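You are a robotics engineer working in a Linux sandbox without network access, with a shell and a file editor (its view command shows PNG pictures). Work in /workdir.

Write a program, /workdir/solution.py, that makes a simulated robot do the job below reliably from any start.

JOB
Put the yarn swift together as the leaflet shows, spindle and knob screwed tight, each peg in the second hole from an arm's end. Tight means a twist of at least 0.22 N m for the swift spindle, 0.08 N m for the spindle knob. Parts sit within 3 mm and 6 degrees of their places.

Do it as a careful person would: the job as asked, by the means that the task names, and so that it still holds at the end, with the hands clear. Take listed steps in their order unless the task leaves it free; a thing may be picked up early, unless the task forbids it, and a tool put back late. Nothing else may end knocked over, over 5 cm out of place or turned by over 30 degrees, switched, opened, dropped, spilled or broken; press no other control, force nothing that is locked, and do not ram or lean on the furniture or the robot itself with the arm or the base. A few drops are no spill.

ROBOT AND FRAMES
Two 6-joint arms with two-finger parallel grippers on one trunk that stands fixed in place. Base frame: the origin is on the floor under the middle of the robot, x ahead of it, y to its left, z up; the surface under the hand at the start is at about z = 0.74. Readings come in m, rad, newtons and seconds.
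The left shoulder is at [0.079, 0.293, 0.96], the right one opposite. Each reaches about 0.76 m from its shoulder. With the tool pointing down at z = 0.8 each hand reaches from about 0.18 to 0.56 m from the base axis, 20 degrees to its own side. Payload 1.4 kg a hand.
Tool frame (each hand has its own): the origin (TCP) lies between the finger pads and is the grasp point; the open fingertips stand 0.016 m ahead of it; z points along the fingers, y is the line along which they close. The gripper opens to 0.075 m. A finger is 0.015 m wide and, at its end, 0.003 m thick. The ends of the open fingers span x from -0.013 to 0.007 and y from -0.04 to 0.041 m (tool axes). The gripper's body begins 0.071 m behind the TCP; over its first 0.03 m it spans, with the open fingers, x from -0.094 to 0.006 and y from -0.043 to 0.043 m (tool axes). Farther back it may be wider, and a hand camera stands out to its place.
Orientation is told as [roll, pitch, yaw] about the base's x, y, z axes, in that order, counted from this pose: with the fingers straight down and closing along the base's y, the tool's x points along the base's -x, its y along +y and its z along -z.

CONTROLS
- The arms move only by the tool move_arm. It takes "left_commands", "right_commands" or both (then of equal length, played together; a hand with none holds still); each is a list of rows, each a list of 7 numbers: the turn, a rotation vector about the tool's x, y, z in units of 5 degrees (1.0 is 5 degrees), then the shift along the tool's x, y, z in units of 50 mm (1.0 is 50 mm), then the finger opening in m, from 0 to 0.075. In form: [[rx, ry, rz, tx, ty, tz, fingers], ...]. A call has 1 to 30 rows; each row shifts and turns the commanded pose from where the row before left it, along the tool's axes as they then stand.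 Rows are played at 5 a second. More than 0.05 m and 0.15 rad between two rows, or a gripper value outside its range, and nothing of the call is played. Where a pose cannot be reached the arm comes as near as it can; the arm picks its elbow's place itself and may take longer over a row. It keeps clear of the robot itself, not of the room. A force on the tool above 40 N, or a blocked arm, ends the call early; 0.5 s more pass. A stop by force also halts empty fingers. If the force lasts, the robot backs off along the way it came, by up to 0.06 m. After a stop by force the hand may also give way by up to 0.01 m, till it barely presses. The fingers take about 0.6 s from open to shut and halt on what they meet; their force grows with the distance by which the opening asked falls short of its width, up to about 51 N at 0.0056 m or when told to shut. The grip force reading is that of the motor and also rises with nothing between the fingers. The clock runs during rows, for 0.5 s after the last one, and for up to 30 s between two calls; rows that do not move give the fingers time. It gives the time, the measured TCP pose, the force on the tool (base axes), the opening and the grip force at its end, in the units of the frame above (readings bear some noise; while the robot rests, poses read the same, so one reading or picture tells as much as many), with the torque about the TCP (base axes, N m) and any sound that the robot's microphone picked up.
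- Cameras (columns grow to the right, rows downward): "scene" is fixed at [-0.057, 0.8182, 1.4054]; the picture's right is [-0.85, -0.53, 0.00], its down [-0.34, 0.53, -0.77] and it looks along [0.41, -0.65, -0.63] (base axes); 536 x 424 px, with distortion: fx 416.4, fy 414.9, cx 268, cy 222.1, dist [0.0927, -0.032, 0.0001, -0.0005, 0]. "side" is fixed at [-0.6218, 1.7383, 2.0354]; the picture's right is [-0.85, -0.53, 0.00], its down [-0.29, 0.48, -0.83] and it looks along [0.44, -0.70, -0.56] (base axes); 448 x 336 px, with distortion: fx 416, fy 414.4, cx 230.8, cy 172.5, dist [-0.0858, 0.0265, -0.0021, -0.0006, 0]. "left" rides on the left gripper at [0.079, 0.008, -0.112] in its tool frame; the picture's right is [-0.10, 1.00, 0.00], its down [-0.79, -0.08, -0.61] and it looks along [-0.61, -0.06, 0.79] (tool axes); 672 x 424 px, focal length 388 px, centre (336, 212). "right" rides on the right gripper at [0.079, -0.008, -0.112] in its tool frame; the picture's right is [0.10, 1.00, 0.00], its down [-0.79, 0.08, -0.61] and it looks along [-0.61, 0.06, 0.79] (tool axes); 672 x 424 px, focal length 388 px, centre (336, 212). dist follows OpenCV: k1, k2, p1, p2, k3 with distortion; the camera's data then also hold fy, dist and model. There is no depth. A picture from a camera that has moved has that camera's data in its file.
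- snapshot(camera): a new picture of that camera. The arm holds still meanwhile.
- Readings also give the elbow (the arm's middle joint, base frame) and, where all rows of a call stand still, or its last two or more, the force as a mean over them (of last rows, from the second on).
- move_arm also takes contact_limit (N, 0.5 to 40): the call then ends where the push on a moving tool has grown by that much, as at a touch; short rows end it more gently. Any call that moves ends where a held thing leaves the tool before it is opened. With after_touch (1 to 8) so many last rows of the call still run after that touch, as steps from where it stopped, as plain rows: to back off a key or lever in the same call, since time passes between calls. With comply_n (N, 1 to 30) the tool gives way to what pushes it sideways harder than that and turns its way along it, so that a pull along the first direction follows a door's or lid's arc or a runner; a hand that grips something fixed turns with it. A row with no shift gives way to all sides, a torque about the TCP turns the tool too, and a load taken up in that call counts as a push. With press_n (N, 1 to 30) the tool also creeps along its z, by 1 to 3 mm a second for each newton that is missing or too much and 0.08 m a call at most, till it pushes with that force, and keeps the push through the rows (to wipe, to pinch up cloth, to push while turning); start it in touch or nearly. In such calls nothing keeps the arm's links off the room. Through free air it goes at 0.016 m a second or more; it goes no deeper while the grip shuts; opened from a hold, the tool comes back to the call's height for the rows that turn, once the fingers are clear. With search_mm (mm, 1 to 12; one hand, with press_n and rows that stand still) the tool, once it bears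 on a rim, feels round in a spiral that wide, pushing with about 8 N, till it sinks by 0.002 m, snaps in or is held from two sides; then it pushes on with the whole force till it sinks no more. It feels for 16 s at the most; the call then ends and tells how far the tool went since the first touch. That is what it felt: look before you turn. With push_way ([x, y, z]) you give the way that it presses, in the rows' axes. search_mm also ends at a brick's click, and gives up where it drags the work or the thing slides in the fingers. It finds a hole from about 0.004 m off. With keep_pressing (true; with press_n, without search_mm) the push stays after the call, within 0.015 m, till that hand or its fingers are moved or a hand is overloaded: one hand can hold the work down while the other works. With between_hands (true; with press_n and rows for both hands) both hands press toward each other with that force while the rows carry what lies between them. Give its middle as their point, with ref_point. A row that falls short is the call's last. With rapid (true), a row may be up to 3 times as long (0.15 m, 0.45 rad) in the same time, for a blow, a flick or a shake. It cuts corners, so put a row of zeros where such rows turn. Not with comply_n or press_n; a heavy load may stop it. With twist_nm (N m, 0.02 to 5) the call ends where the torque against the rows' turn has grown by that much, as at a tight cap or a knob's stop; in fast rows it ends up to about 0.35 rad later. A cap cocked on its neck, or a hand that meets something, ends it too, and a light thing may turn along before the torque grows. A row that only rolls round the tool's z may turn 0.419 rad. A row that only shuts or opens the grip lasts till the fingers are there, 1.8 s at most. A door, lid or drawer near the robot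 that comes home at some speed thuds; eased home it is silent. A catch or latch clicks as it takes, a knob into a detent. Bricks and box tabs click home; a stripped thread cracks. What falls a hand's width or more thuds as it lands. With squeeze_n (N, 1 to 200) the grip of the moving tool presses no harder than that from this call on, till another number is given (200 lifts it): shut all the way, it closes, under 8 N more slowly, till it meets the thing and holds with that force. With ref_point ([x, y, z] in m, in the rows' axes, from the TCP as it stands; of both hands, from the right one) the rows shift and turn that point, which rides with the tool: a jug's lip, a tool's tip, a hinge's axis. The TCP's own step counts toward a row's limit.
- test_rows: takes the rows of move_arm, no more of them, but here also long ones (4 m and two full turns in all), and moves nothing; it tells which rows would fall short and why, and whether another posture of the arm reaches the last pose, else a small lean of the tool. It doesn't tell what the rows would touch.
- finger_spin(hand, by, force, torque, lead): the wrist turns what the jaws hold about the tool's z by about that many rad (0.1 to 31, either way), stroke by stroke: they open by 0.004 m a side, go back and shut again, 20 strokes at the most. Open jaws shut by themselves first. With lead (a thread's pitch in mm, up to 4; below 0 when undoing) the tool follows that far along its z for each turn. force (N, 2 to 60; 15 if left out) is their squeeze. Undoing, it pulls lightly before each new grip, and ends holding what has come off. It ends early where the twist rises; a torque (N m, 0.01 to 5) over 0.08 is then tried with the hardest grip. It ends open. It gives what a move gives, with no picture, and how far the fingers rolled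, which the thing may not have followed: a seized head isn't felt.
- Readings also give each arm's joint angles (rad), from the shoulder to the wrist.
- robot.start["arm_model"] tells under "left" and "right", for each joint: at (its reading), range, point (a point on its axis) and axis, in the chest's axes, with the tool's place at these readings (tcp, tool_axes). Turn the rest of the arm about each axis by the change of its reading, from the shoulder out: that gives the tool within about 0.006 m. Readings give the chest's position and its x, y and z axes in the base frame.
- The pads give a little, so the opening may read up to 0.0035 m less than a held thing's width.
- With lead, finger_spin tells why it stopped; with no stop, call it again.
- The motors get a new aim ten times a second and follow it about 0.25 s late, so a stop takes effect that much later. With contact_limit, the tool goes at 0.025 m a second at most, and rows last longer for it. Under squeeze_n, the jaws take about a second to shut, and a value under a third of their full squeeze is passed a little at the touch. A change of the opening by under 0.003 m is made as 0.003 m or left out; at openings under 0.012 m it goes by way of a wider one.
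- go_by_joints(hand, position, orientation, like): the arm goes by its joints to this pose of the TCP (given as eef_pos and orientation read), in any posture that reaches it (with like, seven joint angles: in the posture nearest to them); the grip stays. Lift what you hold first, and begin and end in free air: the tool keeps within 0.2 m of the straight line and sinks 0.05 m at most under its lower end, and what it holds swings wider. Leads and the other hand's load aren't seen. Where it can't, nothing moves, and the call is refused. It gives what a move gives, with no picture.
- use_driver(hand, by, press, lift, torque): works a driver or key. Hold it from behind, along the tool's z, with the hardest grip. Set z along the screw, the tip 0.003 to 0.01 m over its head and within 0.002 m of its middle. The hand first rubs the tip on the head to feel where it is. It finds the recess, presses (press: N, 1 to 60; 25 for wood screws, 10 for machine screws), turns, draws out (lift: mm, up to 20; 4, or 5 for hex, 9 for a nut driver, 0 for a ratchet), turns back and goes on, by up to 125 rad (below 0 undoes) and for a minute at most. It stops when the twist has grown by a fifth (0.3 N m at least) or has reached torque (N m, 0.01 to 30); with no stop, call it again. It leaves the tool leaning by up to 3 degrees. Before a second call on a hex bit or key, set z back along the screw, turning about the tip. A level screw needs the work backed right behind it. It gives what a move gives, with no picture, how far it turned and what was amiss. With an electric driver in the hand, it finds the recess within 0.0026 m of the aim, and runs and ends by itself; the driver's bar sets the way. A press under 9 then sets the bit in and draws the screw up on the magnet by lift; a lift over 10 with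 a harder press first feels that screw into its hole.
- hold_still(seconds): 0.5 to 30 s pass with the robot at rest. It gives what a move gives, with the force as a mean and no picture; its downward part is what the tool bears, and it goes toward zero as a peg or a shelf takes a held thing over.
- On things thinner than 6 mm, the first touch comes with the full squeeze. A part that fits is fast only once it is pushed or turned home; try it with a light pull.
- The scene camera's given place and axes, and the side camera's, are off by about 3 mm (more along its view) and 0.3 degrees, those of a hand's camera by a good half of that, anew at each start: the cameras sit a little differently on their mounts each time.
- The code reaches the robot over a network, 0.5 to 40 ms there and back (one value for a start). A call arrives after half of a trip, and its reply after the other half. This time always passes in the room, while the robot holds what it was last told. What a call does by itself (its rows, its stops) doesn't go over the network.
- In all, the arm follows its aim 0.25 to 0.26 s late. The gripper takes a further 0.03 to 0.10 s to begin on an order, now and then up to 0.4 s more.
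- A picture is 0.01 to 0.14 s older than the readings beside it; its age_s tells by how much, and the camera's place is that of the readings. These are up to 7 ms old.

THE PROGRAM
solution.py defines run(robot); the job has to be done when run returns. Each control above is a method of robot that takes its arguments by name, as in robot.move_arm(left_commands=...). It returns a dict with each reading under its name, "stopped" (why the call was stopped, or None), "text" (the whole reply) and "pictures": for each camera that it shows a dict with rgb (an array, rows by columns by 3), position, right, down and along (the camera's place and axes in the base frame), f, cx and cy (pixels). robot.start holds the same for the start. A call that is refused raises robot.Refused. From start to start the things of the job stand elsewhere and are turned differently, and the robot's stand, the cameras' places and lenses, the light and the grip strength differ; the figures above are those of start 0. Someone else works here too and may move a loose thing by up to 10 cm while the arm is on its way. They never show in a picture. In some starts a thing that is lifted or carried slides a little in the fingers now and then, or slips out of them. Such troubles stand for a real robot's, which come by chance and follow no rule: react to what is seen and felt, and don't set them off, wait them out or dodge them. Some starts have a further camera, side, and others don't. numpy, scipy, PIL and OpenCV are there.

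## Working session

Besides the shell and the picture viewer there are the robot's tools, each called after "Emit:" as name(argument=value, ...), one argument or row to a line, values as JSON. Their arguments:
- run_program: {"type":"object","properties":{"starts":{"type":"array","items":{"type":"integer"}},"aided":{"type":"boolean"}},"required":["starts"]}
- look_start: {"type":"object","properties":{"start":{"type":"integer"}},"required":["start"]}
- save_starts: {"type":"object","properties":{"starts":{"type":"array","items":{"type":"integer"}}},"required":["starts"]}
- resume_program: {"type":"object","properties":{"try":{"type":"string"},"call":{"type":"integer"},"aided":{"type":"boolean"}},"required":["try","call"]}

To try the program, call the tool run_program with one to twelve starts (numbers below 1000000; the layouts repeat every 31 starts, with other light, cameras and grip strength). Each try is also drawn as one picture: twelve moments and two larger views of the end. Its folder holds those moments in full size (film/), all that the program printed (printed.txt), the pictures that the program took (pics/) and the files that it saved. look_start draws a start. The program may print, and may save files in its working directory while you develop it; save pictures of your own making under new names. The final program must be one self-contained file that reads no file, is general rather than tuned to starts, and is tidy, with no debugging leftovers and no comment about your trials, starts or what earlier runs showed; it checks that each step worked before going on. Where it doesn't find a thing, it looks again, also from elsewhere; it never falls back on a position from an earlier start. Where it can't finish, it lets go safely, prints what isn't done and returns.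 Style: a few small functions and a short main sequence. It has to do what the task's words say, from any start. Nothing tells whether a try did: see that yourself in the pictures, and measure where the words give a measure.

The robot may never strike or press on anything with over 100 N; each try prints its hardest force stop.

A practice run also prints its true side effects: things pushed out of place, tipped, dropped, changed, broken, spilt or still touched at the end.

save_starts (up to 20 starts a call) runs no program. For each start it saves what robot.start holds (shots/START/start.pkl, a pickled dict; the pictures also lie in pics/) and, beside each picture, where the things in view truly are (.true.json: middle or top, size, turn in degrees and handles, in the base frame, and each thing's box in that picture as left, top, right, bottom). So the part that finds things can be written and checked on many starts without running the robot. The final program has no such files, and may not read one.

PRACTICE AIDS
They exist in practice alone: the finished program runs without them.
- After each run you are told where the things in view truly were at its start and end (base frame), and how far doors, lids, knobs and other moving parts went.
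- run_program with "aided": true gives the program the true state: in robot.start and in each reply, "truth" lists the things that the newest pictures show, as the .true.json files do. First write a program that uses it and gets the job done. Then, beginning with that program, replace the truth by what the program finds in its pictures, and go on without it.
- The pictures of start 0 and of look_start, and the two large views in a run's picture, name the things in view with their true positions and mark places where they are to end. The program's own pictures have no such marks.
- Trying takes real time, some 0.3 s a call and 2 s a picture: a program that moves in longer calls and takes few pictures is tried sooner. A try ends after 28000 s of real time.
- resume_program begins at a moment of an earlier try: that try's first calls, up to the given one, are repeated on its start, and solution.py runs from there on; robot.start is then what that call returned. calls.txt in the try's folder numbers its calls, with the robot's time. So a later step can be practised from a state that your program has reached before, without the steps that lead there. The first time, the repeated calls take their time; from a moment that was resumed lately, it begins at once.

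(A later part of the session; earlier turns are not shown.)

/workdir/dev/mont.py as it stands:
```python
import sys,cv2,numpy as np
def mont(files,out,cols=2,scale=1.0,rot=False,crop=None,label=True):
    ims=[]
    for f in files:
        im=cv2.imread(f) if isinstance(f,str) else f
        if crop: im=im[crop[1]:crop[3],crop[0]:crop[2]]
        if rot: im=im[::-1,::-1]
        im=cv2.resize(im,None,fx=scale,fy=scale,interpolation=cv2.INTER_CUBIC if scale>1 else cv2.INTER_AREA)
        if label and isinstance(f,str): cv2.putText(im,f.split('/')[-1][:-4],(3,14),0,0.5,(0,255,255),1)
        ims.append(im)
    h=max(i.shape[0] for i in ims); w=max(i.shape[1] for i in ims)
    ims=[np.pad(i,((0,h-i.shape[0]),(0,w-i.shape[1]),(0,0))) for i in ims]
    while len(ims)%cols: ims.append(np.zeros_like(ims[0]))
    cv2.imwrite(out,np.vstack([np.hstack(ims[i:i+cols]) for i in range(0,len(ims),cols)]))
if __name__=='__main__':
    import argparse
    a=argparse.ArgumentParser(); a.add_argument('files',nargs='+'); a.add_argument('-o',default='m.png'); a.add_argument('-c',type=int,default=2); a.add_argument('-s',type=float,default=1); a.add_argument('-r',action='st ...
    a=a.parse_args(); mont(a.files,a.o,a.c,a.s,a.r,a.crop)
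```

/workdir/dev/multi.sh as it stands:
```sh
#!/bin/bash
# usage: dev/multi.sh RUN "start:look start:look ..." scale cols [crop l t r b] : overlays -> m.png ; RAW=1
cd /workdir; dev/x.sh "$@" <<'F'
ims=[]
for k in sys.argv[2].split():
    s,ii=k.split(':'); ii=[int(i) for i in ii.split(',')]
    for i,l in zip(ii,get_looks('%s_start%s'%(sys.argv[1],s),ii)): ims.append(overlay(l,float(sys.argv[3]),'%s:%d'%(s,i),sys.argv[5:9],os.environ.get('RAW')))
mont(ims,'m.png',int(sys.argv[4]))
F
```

Emit:
run_program(
  starts=[1141,1142,1144,1148,1153,1152,1156,1157,1160,1162],
  aided=true,
)

```text
start 1141: the program ran to its end; ended at 643 s after 401 calls; force stops 0; side effects: none; picture: runs/054_start1141/film.png
truly, at the start (base frame, m): lower swift foot middle [0.202, 0.008, 0.752], turned -83.0 degrees; upper swift foot middle [0.523, 0.368, 0.752], turned 76.0 degrees; bearing ring middle [0.398, 0.149, 0.745], turned -106.0 degrees; swift arm middle [0.294, 0.328, 0.748], turned -87.0 degrees; swift arm middle [0.327, -0.143, 0.748], turned -88.0 degrees; yarn peg middle [0.485, -0.206, 0.805], turned -121.0 degrees; yarn peg middle [0.533, -0.235, 0.805], turned -121.0 degrees; yarn peg middle [0.457, -0.253, 0.805], turned -121.0 degrees; yarn peg middle [0.505, -0.282, 0.805], turned -121.0 degrees; swift spindle middle [0.653, -0.253, 0.758], turned 64.0 degrees; spindle knob middle [0.464, 0.044, 0.751], turned 56.0 degrees; peg block middle [0.517, -0.207, 0.755], turned -121.0 degrees
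truly, at the end (base frame, m): lower swift foot middle [0.385, 0.152, 0.752], turned -91.0 degrees; upper swift foot middle [0.385, 0.152, 0.752], turned -1.0 degrees; bearing ring middle [0.385, 0.152, 0.801], turned 119.0 degrees; swift arm middle [0.385, 0.152, 0.814], turned 179.0 degrees; swift arm middle [0.385, 0.152, 0.814], turned -91.0 degrees; yarn peg middle [0.485, -0.206, 0.805], turned -121.0 degrees; yarn peg middle [0.533, -0.235, 0.805], turned -121.0 degrees; yarn peg middle [0.457, -0.253, 0.805], turned -121.0 degrees; yarn peg middle [0.505, -0.282, 0.805], turned -121.0 degrees; swift spindle middle [0.385, 0.152, 0.789], turned 53.0 degrees; spindle knob middle [0.464, 0.044, 0.751], turned 56.0 degrees; red t-shirt middle [0.395, -0.77, 0.742], its own corners (two of the hem, then the upper outer ends) [[0.177, -0.637, 0.742], [0.204, -0.937, 0.743], [0.516, -0.99, 0.743], [0.475, -0.531, 0.743]], the middle of its top edge [0.574, -0.754, 0.742], 100% lying open
the right arm was stopped: it fell short; trying again
the right arm was stopped: it fell short; trying again
the left arm was stopped: it fell short; trying again
the right arm was stopped: it fell short; trying again
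the right arm was stopped: it fell short; trying again
the left arm was stopped: it fell short; trying again
dev drop; trying again
The yarn swift is together.

start 1142: the program ran to its end; ended at 401 s after 314 calls; force stops 0; side effects: none; picture: runs/054_start1142/film.png
truly, at the start (base frame, m): lower swift foot middle [0.456, 0.285, 0.752], turned 24.0 degrees; upper swift foot middle [0.413, 0.61, 0.752], turned -120.0 degrees; bearing ring middle [0.416, 0.433, 0.745], turned 80.0 degrees; swift arm middle [0.237, 0.549, 0.748], turned -79.0 degrees; swift arm middle [0.253, 0.017, 0.748], turned -87.0 degrees; yarn peg middle [0.378, 0.016, 0.805], turned -75.0 degrees; yarn peg middle [0.432, 0.03, 0.805], turned -75.0 degrees; yarn peg middle [0.392, -0.037, 0.805], turned -75.0 degrees; yarn peg middle [0.446, -0.023, 0.805], turned -75.0 degrees; swift spindle middle [0.443, 0.148, 0.757], turned 164.0 degrees; spindle knob middle [0.528, 0.114, 0.751], turned 81.0 degrees; red t-shirt middle [0.395, -0.569, 0.742], its own corners (two of the hem, then the upper outer ends) [[0.178, -0.437, 0.742], [0.204, -0.737, 0.743], [0.516, -0.79, 0.743], [0.476, -0.331, 0.743]], the middle of its top edge [0.574, -0.554, 0.742], 100% lying open; peg block middle [0.401, 0.038, 0.755], turned -75.0 degrees; leaflet middle [0.717, 0.263, 0.873], turned -92.0 degrees
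truly, at the end (base frame, m): lower swift foot middle [0.44, 0.298, 0.752], turned 59.0 degrees; upper swift foot middle [0.44, 0.298, 0.752], turned 150.0 degrees; bearing ring middle [0.44, 0.298, 0.801], turned 66.0 degrees; swift arm middle [0.44, 0.298, 0.814], turned 150.0 degrees; swift arm middle [0.44, 0.298, 0.814], turned 60.0 degrees; yarn peg middle [0.377, 0.015, 0.805], turned -75.0 degrees; yarn peg middle [0.431, 0.03, 0.805], turned -75.0 degrees; yarn peg middle [0.392, -0.038, 0.805], turned -75.0 degrees; yarn peg middle [0.446, -0.023, 0.805], turned -75.0 degrees; swift spindle middle [0.44, 0.298, 0.789], turned 68.0 degrees; spindle knob middle [0.528, 0.114, 0.751], turned 81.0 degrees; red t-shirt middle [0.395, -0.569, 0.742], its own corners (two of the hem, then the upper outer ends) [[0.178, -0.437, 0.742], [0.204, -0.737, 0.743], [0.516, -0.79, 0.743], [0.476, -0.331, 0.743]], the middle of its top edge [0.574, -0.554, 0.742], 100% lying open
dev drop; trying again
The yarn swift is together.

start 1144: the program ran to its end; ended at 493 s after 324 calls; force stops 0; side effects: swift arm1 is still touched; picture: runs/054_start1144/film.png
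truly, at the start (base frame, m): lower swift foot middle [0.303, 0.288, 0.752], turned -87.0 degrees; upper swift foot middle [0.531, 0.366, 0.752], turned -130.0 degrees; bearing ring middle [0.552, 0.204, 0.745], turned 65.0 degrees; swift arm middle [0.373, 0.401, 0.748], turned -91.0 degrees; swift arm middle [0.347, -0.125, 0.748], turned -76.0 degrees; yarn peg middle [0.458, -0.1, 0.805], turned -87.0 degrees; yarn peg middle [0.514, -0.097, 0.805], turned -87.0 degrees; yarn peg middle [0.461, -0.155, 0.805], turned -87.0 degrees; yarn peg middle [0.517, -0.152, 0.805], turned -87.0 degrees; swift spindle middle [0.603, -0.075, 0.757], turned 88.0 degrees; spindle knob middle [0.6, 0.074, 0.751], turned 174.0 degrees; red t-shirt middle [0.495, -0.72, 0.742], its own corners (two of the hem, then the upper outer ends) [[0.277, -0.587, 0.742], [0.304, -0.887, 0.743], [0.616, -0.94, 0.743], [0.575, -0.481, 0.743]], the middle of its top edge [0.674, -0.704, 0.742], 100% lying open; peg block middle [0.485, -0.083, 0.755], turned -87.0 degrees
truly, at the end (base frame, m): lower swift foot middle [0.334, 0.287, 0.796], turned -107.0 degrees; upper swift foot middle [0.334, 0.287, 0.795], turned 167.0 degrees; bearing ring middle [0.322, 0.3, 0.841], turned -10.0 degrees; swift arm middle [0.318, 0.305, 0.858], turned 135.0 degrees; swift arm middle [0.281, 0.066, 0.754], turned -38.0 degrees; yarn peg middle [0.458, -0.1, 0.805], turned -87.0 degrees; yarn peg middle [0.514, -0.097, 0.805], turned -87.0 degrees; yarn peg middle [0.461, -0.155, 0.805], turned -87.0 degrees; yarn peg middle [0.517, -0.152, 0.805], turned -87.0 degrees; swift spindle middle [0.325, 0.297, 0.83], turned 61.0 degrees; spindle knob middle [0.6, 0.074, 0.751], turned 174.0 degrees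; peg block middle [0.485, -0.084, 0.755], turned -87.0 degrees; red t-shirt middle [0.495, -0.72, 0.742], its own corners (two of the hem, then the upper outer ends) [[0.277, -0.587, 0.742], [0.304, -0.887, 0.743], [0.616, -0.94, 0.743], [0.575, -0.481, 0.743]], the middle of its top edge [0.674, -0.704, 0.742], 100% lying open
the left arm was stopped: stopped in row 9 (left hand): the held thing left the tool; the commanded pose is now the measured one; trying again
dev drop; trying again
the lower arm is not where it was; trying again
dev: not found

start 1148: the program ran to its end; ended at 547 s after 374 calls; force stops 0; side effects: none; picture: runs/054_start1148/film.png
truly, at the start (base frame, m): lower swift foot middle [0.4, 0.068, 0.752], turned -93.0 degrees; upper swift foot middle [0.505, 0.306, 0.752], turned -74.0 degrees; bearing ring middle [0.403, -0.183, 0.745], turned 141.0 degrees; swift arm middle [0.291, 0.282, 0.748], turned 104.0 degrees; swift arm middle [0.282, -0.192, 0.748], turned -83.0 degrees; yarn peg middle [0.541, -0.192, 0.805], turned -114.0 degrees; yarn peg middle [0.592, -0.214, 0.805], turned -114.0 degrees; yarn peg middle [0.519, -0.242, 0.805], turned -114.0 degrees; yarn peg middle [0.57, -0.265, 0.805], turned -114.0 degrees; swift spindle middle [0.556, 0.043, 0.757], turned 18.0 degrees; spindle knob middle [0.587, -0.043, 0.751], turned -170.0 degrees; red t-shirt middle [0.445, -0.77, 0.742], its own corners (two of the hem, then the upper outer ends) [[0.227, -0.637, 0.742], [0.254, -0.937, 0.743], [0.566, -0.99, 0.743], [0.525, -0.531, 0.743]], the middle of its top edge [0.624, -0.754, 0.742], 100% lying open
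truly, at the end (base frame, m): lower swift foot middle [0.395, 0.091, 0.752], turned -79.0 degrees; upper swift foot middle [0.395, 0.091, 0.752], turned 12.0 degrees; bearing ring middle [0.396, 0.091, 0.801], turned 140.0 degrees; swift arm middle [0.395, 0.091, 0.814], turned -169.0 degrees; swift arm middle [0.395, 0.091, 0.814], turned -79.0 degrees; yarn peg middle [0.541, -0.192, 0.805], turned -114.0 degrees; yarn peg middle [0.592, -0.214, 0.805], turned -114.0 degrees; yarn peg middle [0.519, -0.242, 0.805], turned -114.0 degrees; yarn peg middle [0.57, -0.265, 0.805], turned -114.0 degrees; swift spindle middle [0.395, 0.091, 0.789], turned 36.0 degrees; spindle knob middle [0.587, -0.043, 0.751], turned -170.0 degrees; red t-shirt middle [0.445, -0.77, 0.742], its own corners (two of the hem, then the upper outer ends) [[0.227, -0.637, 0.742], [0.254, -0.937, 0.743], [0.566, -0.99, 0.743], [0.525, -0.531, 0.743]], the middle of its top edge [0.624, -0.754, 0.742], 100% lying open
dev drop; trying again
The yarn swift is together.

start 1153: the program ran to its end; ended at 570 s after 378 calls; force stops 0; side effects: none; picture: runs/054_start1153/film.png
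truly, at the start (base frame, m): lower swift foot middle [0.506, 0.175, 0.752], turned -1.0 degrees; upper swift foot middle [0.502, 0.45, 0.752], turned 135.0 degrees; bearing ring middle [0.238, 0.278, 0.745], turned -24.0 degrees; swift arm middle [0.327, 0.327, 0.748], turned -88.0 degrees; swift arm middle [0.269, -0.122, 0.748], turned -89.0 degrees; yarn peg middle [0.497, -0.222, 0.805], turned -63.0 degrees; yarn peg middle [0.547, -0.197, 0.805], turned -63.0 degrees; yarn peg middle [0.522, -0.271, 0.805], turned -63.0 degrees; yarn peg middle [0.572, -0.246, 0.805], turned -63.0 degrees; swift spindle middle [0.495, -0.077, 0.757], turned -12.0 degrees; spindle knob middle [0.544, -0.025, 0.751], turned 13.0 degrees; red t-shirt middle [0.445, -0.72, 0.742], its own corners (two of the hem, then the upper outer ends) [[0.227, -0.587, 0.742], [0.254, -0.887, 0.743], [0.566, -0.94, 0.743], [0.525, -0.481, 0.743]], the middle of its top edge [0.624, -0.704, 0.742], 100% lying open; peg block middle [0.515, -0.196, 0.755], turned -63.0 degrees; leaflet middle [0.763, 0.152, 0.873], turned -90.0 degrees
truly, at the end (base frame, m): lower swift foot middle [0.402, 0.106, 0.752], turned -17.0 degrees; upper swift foot middle [0.402, 0.106, 0.752], turned 73.0 degrees; bearing ring middle [0.402, 0.106, 0.801], turned -162.0 degrees; swift arm middle [0.402, 0.106, 0.814], turned -107.0 degrees; swift arm middle [0.402, 0.106, 0.814], turned 163.0 degrees; yarn peg middle [0.497, -0.224, 0.805], turned -62.0 degrees; yarn peg middle [0.547, -0.198, 0.805], turned -62.0 degrees; yarn peg middle [0.522, -0.273, 0.805], turned -62.0 degrees; yarn peg middle [0.572, -0.247, 0.805], turned -62.0 degrees; swift spindle middle [0.402, 0.106, 0.789], turned 150.0 degrees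; spindle knob middle [0.544, -0.025, 0.751], turned 13.0 degrees; red t-shirt middle [0.445, -0.72, 0.742], its own corners (two of the hem, then the upper outer ends) [[0.227, -0.587, 0.742], [0.254, -0.887, 0.743], [0.566, -0.94, 0.743], [0.525, -0.481, 0.743]], the middle of its top edge [0.624, -0.704, 0.742], 100% lying open
the spindle is not where it was; trying again
dev drop; trying again
the right arm does not reach that far; trying again
The yarn swift is together.

start 1152: the program ran to its end; ended at 329 s after 236 calls; force stops 0; side effects: none; picture: runs/054_start1152/film.png
truly, at the start (base frame, m): lower swift foot middle [0.519, 0.373, 0.752], turned -69.0 degrees; upper swift foot middle [0.396, 0.479, 0.752], turned -94.0 degrees; bearing ring middle [0.313, 0.179, 0.745], turned -167.0 degrees; swift arm middle [0.242, 0.496, 0.748], turned 71.0 degrees; swift arm middle [0.244, 0.031, 0.748], turned -94.0 degrees; yarn peg middle [0.392, -0.071, 0.805], turned -72.0 degrees; yarn peg middle [0.445, -0.054, 0.805], turned -72.0 degrees; yarn peg middle [0.409, -0.124, 0.805], turned -72.0 degrees; yarn peg middle [0.462, -0.107, 0.805], turned -72.0 degrees; swift spindle middle [0.45, 0.035, 0.795], turned -176.0 degrees; spindle knob middle [0.432, 0.096, 0.751], turned 49.0 degrees; red t-shirt middle [0.395, -0.569, 0.742], its own corners (two of the hem, then the upper outer ends) [[0.178, -0.437, 0.742], [0.204, -0.737, 0.743], [0.516, -0.79, 0.743], [0.476, -0.331, 0.743]], the middle of its top edge [0.574, -0.554, 0.742], 100% lying open; peg block middle [0.414, -0.049, 0.755], turned -72.0 degrees
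truly, at the end (base frame, m): lower swift foot middle [0.435, 0.187, 0.752], turned 44.0 degrees; upper swift foot middle [0.435, 0.187, 0.752], turned 134.0 degrees; bearing ring middle [0.435, 0.187, 0.801], turned 41.0 degrees; swift arm middle [0.443, 0.25, 0.772], turned -32.0 degrees; swift arm middle [0.244, 0.031, 0.748], turned -94.0 degrees; yarn peg middle [0.392, -0.072, 0.805], turned -72.0 degrees; yarn peg middle [0.445, -0.054, 0.805], turned -72.0 degrees; yarn peg middle [0.409, -0.124, 0.805], turned -72.0 degrees; yarn peg middle [0.462, -0.107, 0.805], turned -72.0 degrees; swift spindle middle [0.435, 0.187, 0.789], turned -97.0 degrees; spindle knob middle [0.32, 0.528, 0.752], turned -17.0 degrees; red t-shirt middle [0.395, -0.569, 0.742], its own corners (two of the hem, then the upper outer ends) [[0.178, -0.437, 0.742], [0.204, -0.737, 0.743], [0.516, -0.79, 0.743], [0.476, -0.331, 0.743]], the middle of its top edge [0.574, -0.554, 0.742], 100% lying open
dev drop; trying again
the lower arm can't be brought to its place; trying again
the lower arm can't be brought to its place; trying again
the lower arm can't be brought to its place; trying again
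the lower arm can't be brought to its place; trying again
the lower arm can't be brought to its place; trying again
the lower arm can't be brought to its place; trying again
the lower arm can't be brought to its place; trying again
the lower arm can't be brought to its place; trying again
Not done: putting the lower arm on, putting the upper arm on

start 1156: the program ran to its end; ended at 423 s after 292 calls; force stops 0; side effects: none; picture: runs/054_start1156/film.png
truly, at the start (base frame, m): lower swift foot middle [0.393, 0.269, 0.752], turned 0.0 degrees; upper swift foot middle [0.446, 0.546, 0.752], turned -105.0 degrees; bearing ring middle [0.34, -0.11, 0.745], turned -61.0 degrees; swift arm middle [0.259, 0.524, 0.748], turned 70.0 degrees; swift arm middle [0.261, 0.011, 0.748], turned -87.0 degrees; yarn peg middle [0.464, -0.044, 0.805], turned -80.0 degrees; yarn peg middle [0.519, -0.034, 0.805], turned -80.0 degrees; yarn peg middle [0.473, -0.098, 0.805], turned -80.0 degrees; yarn peg middle [0.529, -0.088, 0.805], turned -80.0 degrees; swift spindle middle [0.471, 0.131, 0.757], turned 28.0 degrees; spindle knob middle [0.507, 0.21, 0.751], turned 6.0 degrees; red t-shirt middle [0.395, -0.569, 0.742], its own corners (two of the hem, then the upper outer ends) [[0.178, -0.437, 0.742], [0.204, -0.737, 0.743], [0.516, -0.79, 0.743], [0.476, -0.331, 0.743]], the middle of its top edge [0.574, -0.554, 0.742], 100% lying open
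truly, at the end (base frame, m): lower swift foot middle [0.397, 0.3, 0.752], turned -2.0 degrees; upper swift foot middle [0.397, 0.3, 0.752], turned -92.0 degrees; bearing ring middle [0.397, 0.3, 0.801], turned -137.0 degrees; swift arm middle [0.397, 0.3, 0.814], turned 88.0 degrees; swift arm middle [0.397, 0.3, 0.814], turned -2.0 degrees; yarn peg middle [0.464, -0.044, 0.805], turned -80.0 degrees; yarn peg middle [0.519, -0.034, 0.805], turned -80.0 degrees; yarn peg middle [0.473, -0.098, 0.805], turned -80.0 degrees; yarn peg middle [0.529, -0.088, 0.805], turned -80.0 degrees; swift spindle middle [0.397, 0.3, 0.789], turned -94.0 degrees; spindle knob middle [0.507, 0.21, 0.751], turned 6.0 degrees; red t-shirt middle [0.395, -0.569, 0.742], its own corners (two of the hem, then the upper outer ends) [[0.178, -0.437, 0.742], [0.204, -0.737, 0.743], [0.516, -0.79, 0.743], [0.476, -0.331, 0.743]], the middle of its top edge [0.574, -0.554, 0.742], 100% lying open
the spindle is not where it was; trying again
dev drop; trying again
The yarn swift is together.

start 1157: the program ran to its end; ended at 442 s after 308 calls; force stops 0; side effects: none; picture: runs/054_start1157/film.png
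truly, at the start (base frame, m): lower swift foot middle [0.406, 0.128, 0.752], turned -2.0 degrees; upper swift foot middle [0.485, 0.336, 0.752], turned -148.0 degrees; bearing ring middle [0.22, 0.023, 0.745], turned -139.0 degrees; swift arm middle [0.261, 0.4, 0.748], turned 82.0 degrees; swift arm middle [0.334, -0.166, 0.748], turned -100.0 degrees; yarn peg middle [0.446, -0.192, 0.805], turned -82.0 degrees; yarn peg middle [0.501, -0.184, 0.805], turned -82.0 degrees; yarn peg middle [0.454, -0.246, 0.805], turned -82.0 degrees; yarn peg middle [0.509, -0.238, 0.805], turned -82.0 degrees; swift spindle middle [0.551, 0.017, 0.757], turned 57.0 degrees; spindle knob middle [0.47, -0.008, 0.751], turned -151.0 degrees; red t-shirt middle [0.395, -0.72, 0.742], its own corners (two of the hem, then the upper outer ends) [[0.177, -0.587, 0.742], [0.204, -0.887, 0.743], [0.516, -0.94, 0.743], [0.475, -0.481, 0.743]], the middle of its top edge [0.574, -0.704, 0.742], 100% lying open; peg block middle [0.472, -0.173, 0.755], turned -82.0 degrees; leaflet middle [0.734, 0.13, 0.873], turned -90.0 degrees
truly, at the end (base frame, m): lower swift foot middle [0.405, 0.17, 0.752], turned 43.0 degrees; upper swift foot middle [0.405, 0.17, 0.752], turned 133.0 degrees; bearing ring middle [0.405, 0.17, 0.801], turned 142.0 degrees; swift arm middle [0.405, 0.17, 0.814], turned -45.0 degrees; swift arm middle [0.405, 0.17, 0.814], turned 45.0 degrees; yarn peg middle [0.446, -0.192, 0.805], turned -82.0 degrees; yarn peg middle [0.501, -0.184, 0.805], turned -82.0 degrees; yarn peg middle [0.454, -0.246, 0.805], turned -82.0 degrees; yarn peg middle [0.509, -0.238, 0.805], turned -82.0 degrees; swift spindle middle [0.405, 0.17, 0.789], turned 79.0 degrees; spindle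 knob middle [0.468, -0.026, 0.752], turned -167.0 degrees; red t-shirt middle [0.395, -0.72, 0.742], its own corners (two of the hem, then the upper outer ends) [[0.177, -0.587, 0.742], [0.204, -0.887, 0.743], [0.516, -0.94, 0.743], [0.475, -0.481, 0.743]], the middle of its top edge [0.574, -0.704, 0.742], 100% lying open
dev drop; trying again
the upper arm is not where it was; trying again
The yarn swift is together.

start 1160: the program ran to its end; ended at 531 s after 395 calls; force stops 0; side effects: swift peg1 on the floor; picture: runs/054_start1160/film.png
truly, at the start (base frame, m): lower swift foot middle [0.429, 0.232, 0.752], turned -4.0 degrees; upper swift foot middle [0.429, 0.414, 0.752], turned 57.0 degrees; bearing ring middle [0.269, -0.146, 0.745], turned 158.0 degrees; swift arm middle [0.229, 0.467, 0.748], turned -97.0 degrees; swift arm middle [0.354, -0.018, 0.748], turned -96.0 degrees; yarn peg middle [0.491, -0.1, 0.805], turned -86.0 degrees; yarn peg middle [0.547, -0.095, 0.805], turned -86.0 degrees; yarn peg middle [0.495, -0.154, 0.805], turned -86.0 degrees; yarn peg middle [0.551, -0.15, 0.805], turned -86.0 degrees; swift spindle middle [0.556, 0.116, 0.757], turned -120.0 degrees; spindle knob middle [0.44, 0.094, 0.751], turned 44.0 degrees; red t-shirt middle [0.395, -0.62, 0.742], its own corners (two of the hem, then the upper outer ends) [[0.177, -0.487, 0.742], [0.204, -0.787, 0.743], [0.516, -0.84, 0.743], [0.475, -0.381, 0.743]], the middle of its top edge [0.574, -0.604, 0.742], 100% lying open
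truly, at the end (base frame, m): lower swift foot middle [0.41, 0.245, 0.752], turned 44.0 degrees; upper swift foot middle [0.41, 0.244, 0.752], turned -45.0 degrees; bearing ring middle [0.411, 0.244, 0.801], turned -82.0 degrees; swift arm middle [0.411, 0.245, 0.814], turned 134.0 degrees; swift arm middle [0.434, -0.16, 0.773], turned -140.0 degrees; yarn peg middle [0.298, 0.08, 0.008], turned 53.0 degrees; yarn peg middle [0.547, -0.095, 0.805], turned -80.0 degrees; yarn peg middle [0.495, -0.154, 0.805], turned -86.0 degrees; yarn peg middle [0.551, -0.15, 0.805], turned -88.0 degrees; swift spindle middle [0.41, 0.245, 0.789], turned 84.0 degrees; spindle knob middle [0.44, 0.094, 0.751], turned 44.0 degrees; red t-shirt middle [0.395, -0.62, 0.742], its own corners (two of the hem, then the upper outer ends) [[0.177, -0.487, 0.742], [0.204, -0.787, 0.743], [0.516, -0.84, 0.743], [0.475, -0.381, 0.743]], the middle of its top edge [0.574, -0.604, 0.742], 100% lying open
the right arm was stopped: stopped in row 13 (right hand): the held thing left the tool; the commanded pose is now the measured one; trying again
the upper arm can't be brought to its place; trying again
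the upper arm can't be brought to its place; trying again
the upper arm can't be brought to its place; trying again
the upper arm can't be brought to its place; trying again
the upper arm can't be brought to its place; trying again
the upper arm can't be brought to its place; trying again
the upper arm can't be brought to its place; trying again
the upper arm can't be brought to its place; trying again
Not done: putting the upper arm on

start 1162: the program ran to its end; ended at 425 s after 301 calls; force stops 0; side effects: none; picture: runs/054_start1162/film.png
truly, at the start (base frame, m): lower swift foot middle [0.465, 0.299, 0.752], turned 7.0 degrees; upper swift foot middle [0.467, 0.554, 0.752], turned 91.0 degrees; bearing ring middle [0.416, 0.149, 0.745], turned 109.0 degrees; swift arm middle [0.324, 0.545, 0.748], turned 115.0 degrees; swift arm middle [0.332, 0.035, 0.748], turned -92.0 degrees; yarn peg middle [0.46, -0.044, 0.805], turned -97.0 degrees; yarn peg middle [0.515, -0.051, 0.805], turned -97.0 degrees; yarn peg middle [0.453, -0.099, 0.805], turned -97.0 degrees; yarn peg middle [0.508, -0.106, 0.805], turned -97.0 degrees; swift spindle middle [0.524, 0.018, 0.795], turned -97.0 degrees; spindle knob middle [0.576, 0.153, 0.751], turned 24.0 degrees; red t-shirt middle [0.445, -0.569, 0.742], its own corners (two of the hem, then the upper outer ends) [[0.228, -0.437, 0.742], [0.254, -0.737, 0.743], [0.566, -0.79, 0.743], [0.526, -0.331, 0.743]], the middle of its top edge [0.624, -0.554, 0.742], 100% lying open; peg block middle [0.489, -0.033, 0.755], turned -97.0 degrees
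truly, at the end (base frame, m): lower swift foot middle [0.466, 0.254, 0.752], turned -17.0 degrees; upper swift foot middle [0.466, 0.254, 0.752], turned 73.0 degrees; bearing ring middle [0.465, 0.254, 0.801], turned 1.0 degrees; swift arm middle [0.466, 0.254, 0.814], turned 75.0 degrees; swift arm middle [0.466, 0.254, 0.814], turned -15.0 degrees; yarn peg middle [0.459, -0.044, 0.805], turned -97.0 degrees; yarn peg middle [0.515, -0.051, 0.805], turned -97.0 degrees; yarn peg middle [0.453, -0.099, 0.805], turned -97.0 degrees; yarn peg middle [0.508, -0.105, 0.805], turned -97.0 degrees; swift spindle middle [0.466, 0.254, 0.789], turned -76.0 degrees; spindle knob middle [0.576, 0.153, 0.751], turned 24.0 degrees; red t-shirt middle [0.445, -0.569, 0.742], its own corners (two of the hem, then the upper outer ends) [[0.228, -0.437, 0.742], [0.254, -0.737, 0.743], [0.566, -0.79, 0.743], [0.526, -0.331, 0.743]], the middle of its top edge [0.624, -0.554, 0.742], 100% lying open
dev drop; trying again
The yarn swift is together.
```

```bash
cd /workdir; cp bak/solution_052.py solution.py; echo == 1144; grep -A400 ">> DROP" runs/054_start1144/log.txt | grep -v "^   #\|checkpoint" | cut -c1-170 | head -24; echo == 1152;  grep -A400 ">> DROP" runs/054_start1152/log.txt | grep -v "^   #\|checkpoint" | cut -c1-170 | head -12; echo == 1141; grep -B2 "fell short" runs/054_start1141/log.txt | cut -c1-330 | head -24
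```

```text
== 1144
>> DROP upper arm 14 18 [0.38 0.17 0.89] spindle [0.39 0.21 0.79]
TROUBLE mount dev drop
 look 84 left Larm(1,2,0|4.6) Ufoot(-1,-0,-0|0.9) Lfoot spindle! block(1,1,-1|0.2) ring. knob spindle!
 look 85 left Larm(-1,-1,-0|0.3) Ufoot Lfoot spindle block ring. knob peg. peg.
 look 86 left Larm Ufoot Lfoot! spindle. ring. Lfoot!
 look 87 left Larm block(1,0,1|0.2) Ufoot Lfoot peg.
      cand upper arm True 1.0 207 [0.392, 0.212, 0.818] [3.6 0.9]
      cand upper arm True 1.0 185 [0.392, 0.212, 0.818] [3.5 1.4]
   found upper arm [0.392, 0.212, 0.818] 
PLAN upper arm 2.0 left [0.   0.3  0.04 0.03 0.  ]
 look 88 left Larm(0,-1,-0|0.2) Uarm(1,-1,-3|0.7) Ufoot knob Lfoot spindle ring.
>> holes on 1 upper arm 0.62 0.97
 look 89 left Larm. Uarm(35,20,0|0.5) Lfoot spindle Ufoot. ring. knob
 look 90 left Larm. Uarm! Ufoot. knob Uarm!
>> fit upper arm left 0.21 [ 0.41  0.46  1.87  0.53  1.51 -0.71]
 look 91 left Larm! Uarm! Lfoot! block. knob(1,2,-0|0.4) Ufoot. peg. spindle. ring. peg. Larm! Uarm! Lfoot!
TROUBLE mount the lower arm is not where it was
 look 92 left Larm! Ufoot! Lfoot! Uarm! spindle. ring. block. Larm! Ufoot! Lfoot! Uarm!
 look 93 left Uarm! block. knob. Uarm!
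== 1152
>> DROP lower arm 16 20 [0.42 0.21 0.89] spindle [0.43 0.19 0.79]
TROUBLE mount dev drop
 look 61 left Lfoot Ufoot block Uarm spindle ring peg peg.
      cand lower arm False 0.74 117 [0.453, 0.272, 0.748] [0.1 0. ]
   found lower arm [0.453, 0.272, 0.748] 
PLAN lower arm inf None None
PLAN relay lower arm inf None
TROUBLE mount the lower arm can't be brought to its place
PLAN lower arm inf None None
PLAN relay lower arm inf None
TROUBLE mount the lower arm can't be brought to its place
PLAN lower arm inf None None
== 1141
   #58 133.3s r 3r  [0.2113, 0.0567, 0.8003] F [0.8, 0.9, 0.7] M [0.0, -0.01, 0.04] g 0.0569 0 right hand out of reach, approached as far as the arm can: row 1 (row 1: the arm would meet the robot's body; short by 0.006 m and 0.0 rad)
   #59 134.1s r go_by_joints {'position': [0.2113, 0.0567, 0.8003], 'orientation': [0.155, -0.344, 1.556], 'like': [1.094, 0.557, 0.0, 1.854, 0.489, 1.279, -0.454]} [0.212, 0.0568, 0.8004] F [0.4, -0.7, 0.0] M [0.01, -0.01, 0.02] g 0.0569 0 
TROUBLE lay_foot the right arm was stopped: it fell short
--
   #68 147.7s r 1r  [0.2119, 0.0605, 0.7776] F [0.5, 1.1, 0.5] M [-0.02, -0.02, -0.01] g 0.0569 0 right hand out of reach, approached as far as the arm can: row 1 (row 1: the arm would meet the robot's body; short by 0.006 m and 0.0 rad)
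   #69 148.4s r go_by_joints {'position': [0.2119, 0.0605, 0.7776], 'orientation': [0.148, -0.344, 1.548], 'like': [1.1, 0.614, 0.0, 1.868, 0.412, 1.288, -0.438]} [0.2119, 0.0605, 0.7775] F [-0.4, -0.9, -0.3] M [0.02, 0.05, -0.01] g 0.0569 0 
TROUBLE lay_foot the right arm was stopped: it fell short
--
   #77 172.9s l 2r  [0.2102, -0.0447, 0.7954] F [-1.0, 0.8, 0.3] M [0.0, 0.0, 0.02] g 0.0566 0 left hand out of reach, approached as far as the arm can: row 1 (row 1: the arm would meet the robot's body; short by 0.008 m and 0.0 rad) | stops so far: 1
   #78 173.6s l go_by_joints {'position': [0.2102, -0.0447, 0.7954], 'orientation': [-0.18, -0.372, -1.513], 'like': [1.066, 0.52, 0.0, 1.946, 0.414, 1.251, -0.436]} [0.2109, -0.0442, 0.7956] F [0.6, 0.3, 1.0] M [0.04, -0.01, 0.0] g 0.0566 0 stops so far: 1
TROUBLE lay_foot the left arm was stopped: it fell short
--
   #87 200.1s r 1r  [0.2113, 0.0612, 0.7776] F [-0.2, 0.8, -0.5] M [-0.02, 0.0, -0.02] g 0.0569 0 right hand out of reach, approached as far as the arm can: row 1 (row 1: the arm would meet the robot's body; short by 0.006 m and 0.0 rad) | stops so far: 1
   #88 200.8s r go_by_joints {'position': [0.2113, 0.0612, 0.7776], 'orientation': [0.15, -0.349, 1.558], 'like': [1.1, 0.616, 0.0, 1.866, 0.412, 1.283, -0.449]} [0.2119, 0.061, 0.7773] F [-0.1, -0.5, -0.8] M [0.04, -0.01, 0.0] g 0.0569 0 stops so far: 1
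TROUBLE lay_foot the right arm was stopped: it fell short
--
   #91 210.2s r 26r  [0.2129, 0.0594, 0.8139] F [-0.3, 0.7, -0.2] M [0.0, -0.02, -0.02] g 0.0710 0 right hand out of reach, approached as far as the arm can: row 1 (row 1: the arm would meet the robot's body; short by 0.004 m and 0.0 rad) | stops so far: 1
   #92 211.0s r go_by_joints {'position': [0.2129, 0.0594, 0.8139], 'orientation': [0.152, -0.344, 1.555], 'like': [1.094, 0.538, 0.0, 1.822, 0.539, 1.283, -0.452]} [0.2134, 0.0592, 0.8138] F [-0.2, 0.1, 0.9] M [0.0, -0.01, -0.01] g 0.0710 0 stops so far: 1
TROUBLE lay_foot the right arm was stopped: it fell short
--
   #99 234.4s l 2r  [0.2096, -0.0449, 0.7988] F [-0.2, 0.4, 1.3] M [-0.03, 0.03, -0.02] g 0.0566 0 left hand out of reach, approached as far as the arm can: row 1 (row 1: the arm would meet the robot's body; short by 0.012 m and 0.0 rad) | stops so far: 1
   #100 235.1s l go_by_joints {'position': [0.2096, -0.0449, 0.7988], 'orientation': [-0.18, -0.373, -1.509], 'like': [1.068, 0.511, 0.0, 1.944, 0.422, 1.25, -0.431]} [0.21, -0.0446, 0.7984] F [-0.2, 1.5, -0.5] M [-0.01, 0.0, -0.03] g 0.0566 0 stops so far: 1
TROUBLE lay_foot the left arm was stopped: it fell short
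```

```bash
cd /workdir; grep "hemmed\|>> draw\|PLAN\|TROUB" runs/054_start1141/log.txt | cut -c1-140 | head -34;  grep "hemmed\|>> draw" runs/053_start1141/log.txt | cut -c1-140 | head; sed -n '/^class Shape/,/^def /p' src/b_shapes.py | head -50; RAW=1 dev/multi.sh 054 "1144:84,85,86,87 1152:61 1160:95" 0.6 3
```

```text
PLAN relay ring 0.7 ('left', array([5.76, 0.15, 0.  , 0.03, 0.  ]), array([0.44, 0.38]))
PLAN relay lower arm 2.8 ('left', array([3.14, 0.3 , 0.  , 0.03, 0.  ]), array([ 0.26, -0.17]))
>> hemmed lower foot [0.2  0.01 0.75] 27.186197748430104
>> draw lower foot right 0.14944515905487732 [[-0.29 -0.58 -0.76]
>> hemmed lower foot [0.21 0.01 0.75] 15.482402124121993
>> draw lower foot left inf [[-0.   -0.6  -0.8 ]
PLAN lower foot 31.3 right [ 3.14  0.3  -0.05  0.04  0.18]
PLAN relay lower foot 16.5 ('right', array([3.14, 0.3 , 0.04, 0.04, 0.18]), array([ 0.39, -0.01]))
TROUBLE lay_foot the right arm was stopped: it fell short
>> hemmed lower foot [0.21 0.01 0.75] 18.446139184176456
>> draw lower foot left inf [[-0.   -0.61 -0.8 ]
PLAN lower foot 31.2 right [ 3.14  0.3  -0.05  0.04  0.18]
PLAN relay lower foot 19.7 ('right', array([3.14, 0.3 , 0.04, 0.04, 0.18]), array([0.38, 0.07]))
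TROUBLE lay_foot the right arm was stopped: it fell short
>> hemmed lower foot [0.21 0.01 0.75] 15.783481680353526
>> draw lower foot left inf [[-0.   -0.61 -0.8 ]
PLAN lower foot 16.0 left [ 0.    0.3   0.04  0.04 -0.18]
PLAN relay lower foot 16.6 ('left', array([ 0.  ,  0.3 ,  0.04,  0.04, -0.18]), array([0.45, 0.16]))
TROUBLE lay_foot the left arm was stopped: it fell short
>> hemmed lower foot [0.21 0.01 0.75] 21.76366308963297
>> draw lower foot left inf [[-0.   -0.61 -0.8 ]
PLAN lower foot 30.2 right [3.14 0.45 0.   0.04 0.18]
PLAN relay lower foot 22.8 ('right', array([3.14, 0.3 , 0.04, 0.04, 0.18]), array([0.39, 0.03]))
TROUBLE lay_foot the right arm was stopped: it fell short
>> hemmed lower foot [0.21 0.01 0.75] 18.78185908950448
>> draw lower foot left inf [[-0.   -0.6  -0.8 ]
PLAN lower foot 19.0 left [ 0.    0.3   0.04  0.04 -0.18]
PLAN relay lower foot 19.6 ('left', array([ 0.  ,  0.3 ,  0.04,  0.04, -0.18]), array([0.35, 0.51]))
TROUBLE lay_foot the right arm was stopped: it fell short
>> hemmed lower foot [0.21 0.01 0.75] 21.78185908950448
>> draw lower foot left inf [[-0.   -0.6  -0.8 ]
PLAN lower foot 22.0 left [ 0.    0.3   0.04  0.04 -0.18]
PLAN relay lower foot 22.6 ('left', array([ 0.  ,  0.3 ,  0.04,  0.04, -0.18]), array([0.33, 0.52]))
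TROUBLE lay_foot the left arm was stopped: it fell short
>> hemmed lower foot [0.19 0.01 0.75] 99
>> draw lower foot left -1.9014711245800255 [[ 0.   -0.72 -0.7 ]
>> hemmed lower foot [0.23 0.01 0.75] 2.737359527690301
class Shape:
    """Sampled edges for fitting to pictures, and convex pieces for hiding and for clearance."""

    def __init__(self, margin=0.0007, radius=0.0):
        self.edges = np.zeros((0, 16))
        self.hulls = []
        self.radius, self.margin = radius, margin

    def edge(self, a, b, face1, face2, kind, rounding=0.0, roughness=0.0):
        a, b = np.asarray(a, float), np.asarray(b, float)
        count = int(norm(b - a) / 0.00201) + 1
        points = a + np.outer((np.arange(count) + 0.5) / count, b - a)
        rest = np.r_[unit(b - a), face1, face2, kind, norm(b - a) / count, rounding, roughness]
        self.edges = np.vstack([self.edges, np.c_[points, np.tile(rest, (count, 1))]])

    def hull(self, corners):
        corners = np.asarray(corners, float)
        planes = np.unique(ConvexHull(corners).equations.round(5), axis=0)
        self.hulls.append((planes, corners))
        self.radius = max(self.radius, np.linalg.norm(corners, axis=1).max())
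        return self

    def skin(self):
        """Points all over the surface, about a centimetre apart."""
        points = []
        for _, corners in self.hulls:
            for face in corners[ConvexHull(corners).simplices]:
                n = int(np.ptp(face, axis=0).max() / 0.008) + 1
                points += [np.array([i, j, n - i - j]) @ face / n for i in range(n + 1) for j in range(n + 1 - i)]
        points = np.array(points)[np.unique(np.round(np.divide(points, 0.011)), axis=0, return_index=True)[1]]
        return np.vstack([points] + [corners for _, corners in self.hulls])

    def contains(self, points):
        return any((points @ planes[:, :3].T + planes[:, 3] < 0).all(1).any() for planes, _ in self.hulls)

    def box(self, low, high):
        return self.hull(list(itertools.product(*zip(low, high))))

    def prism(self, outline, half):
        """An outline in x and z, counter-clockwise, drawn out along y. Its long edges and its corners are rounded."""
        corners = np.array([(x, 0, z) for x, z in outline], float)
        faces = unit(np.cross(Y, np.roll(corners, -1, 0) - corners))
        for i, (a, b) in enumerate(zip(corners, np.roll(corners, -1, 0))):
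            rounding = 0.0007 if abs(b[0] - a[0]) > 0.05 else 0.0017 if abs(a[0]) > 0.05 else 0
            for side in (-Y, Y):
                self.edge(a + side * half, b + side * half, faces[i], side, SHARP, rounding)
            self.edge(a - Y * half, a + Y * half, faces[i - 1], faces[i], SHARP)
        return self
```

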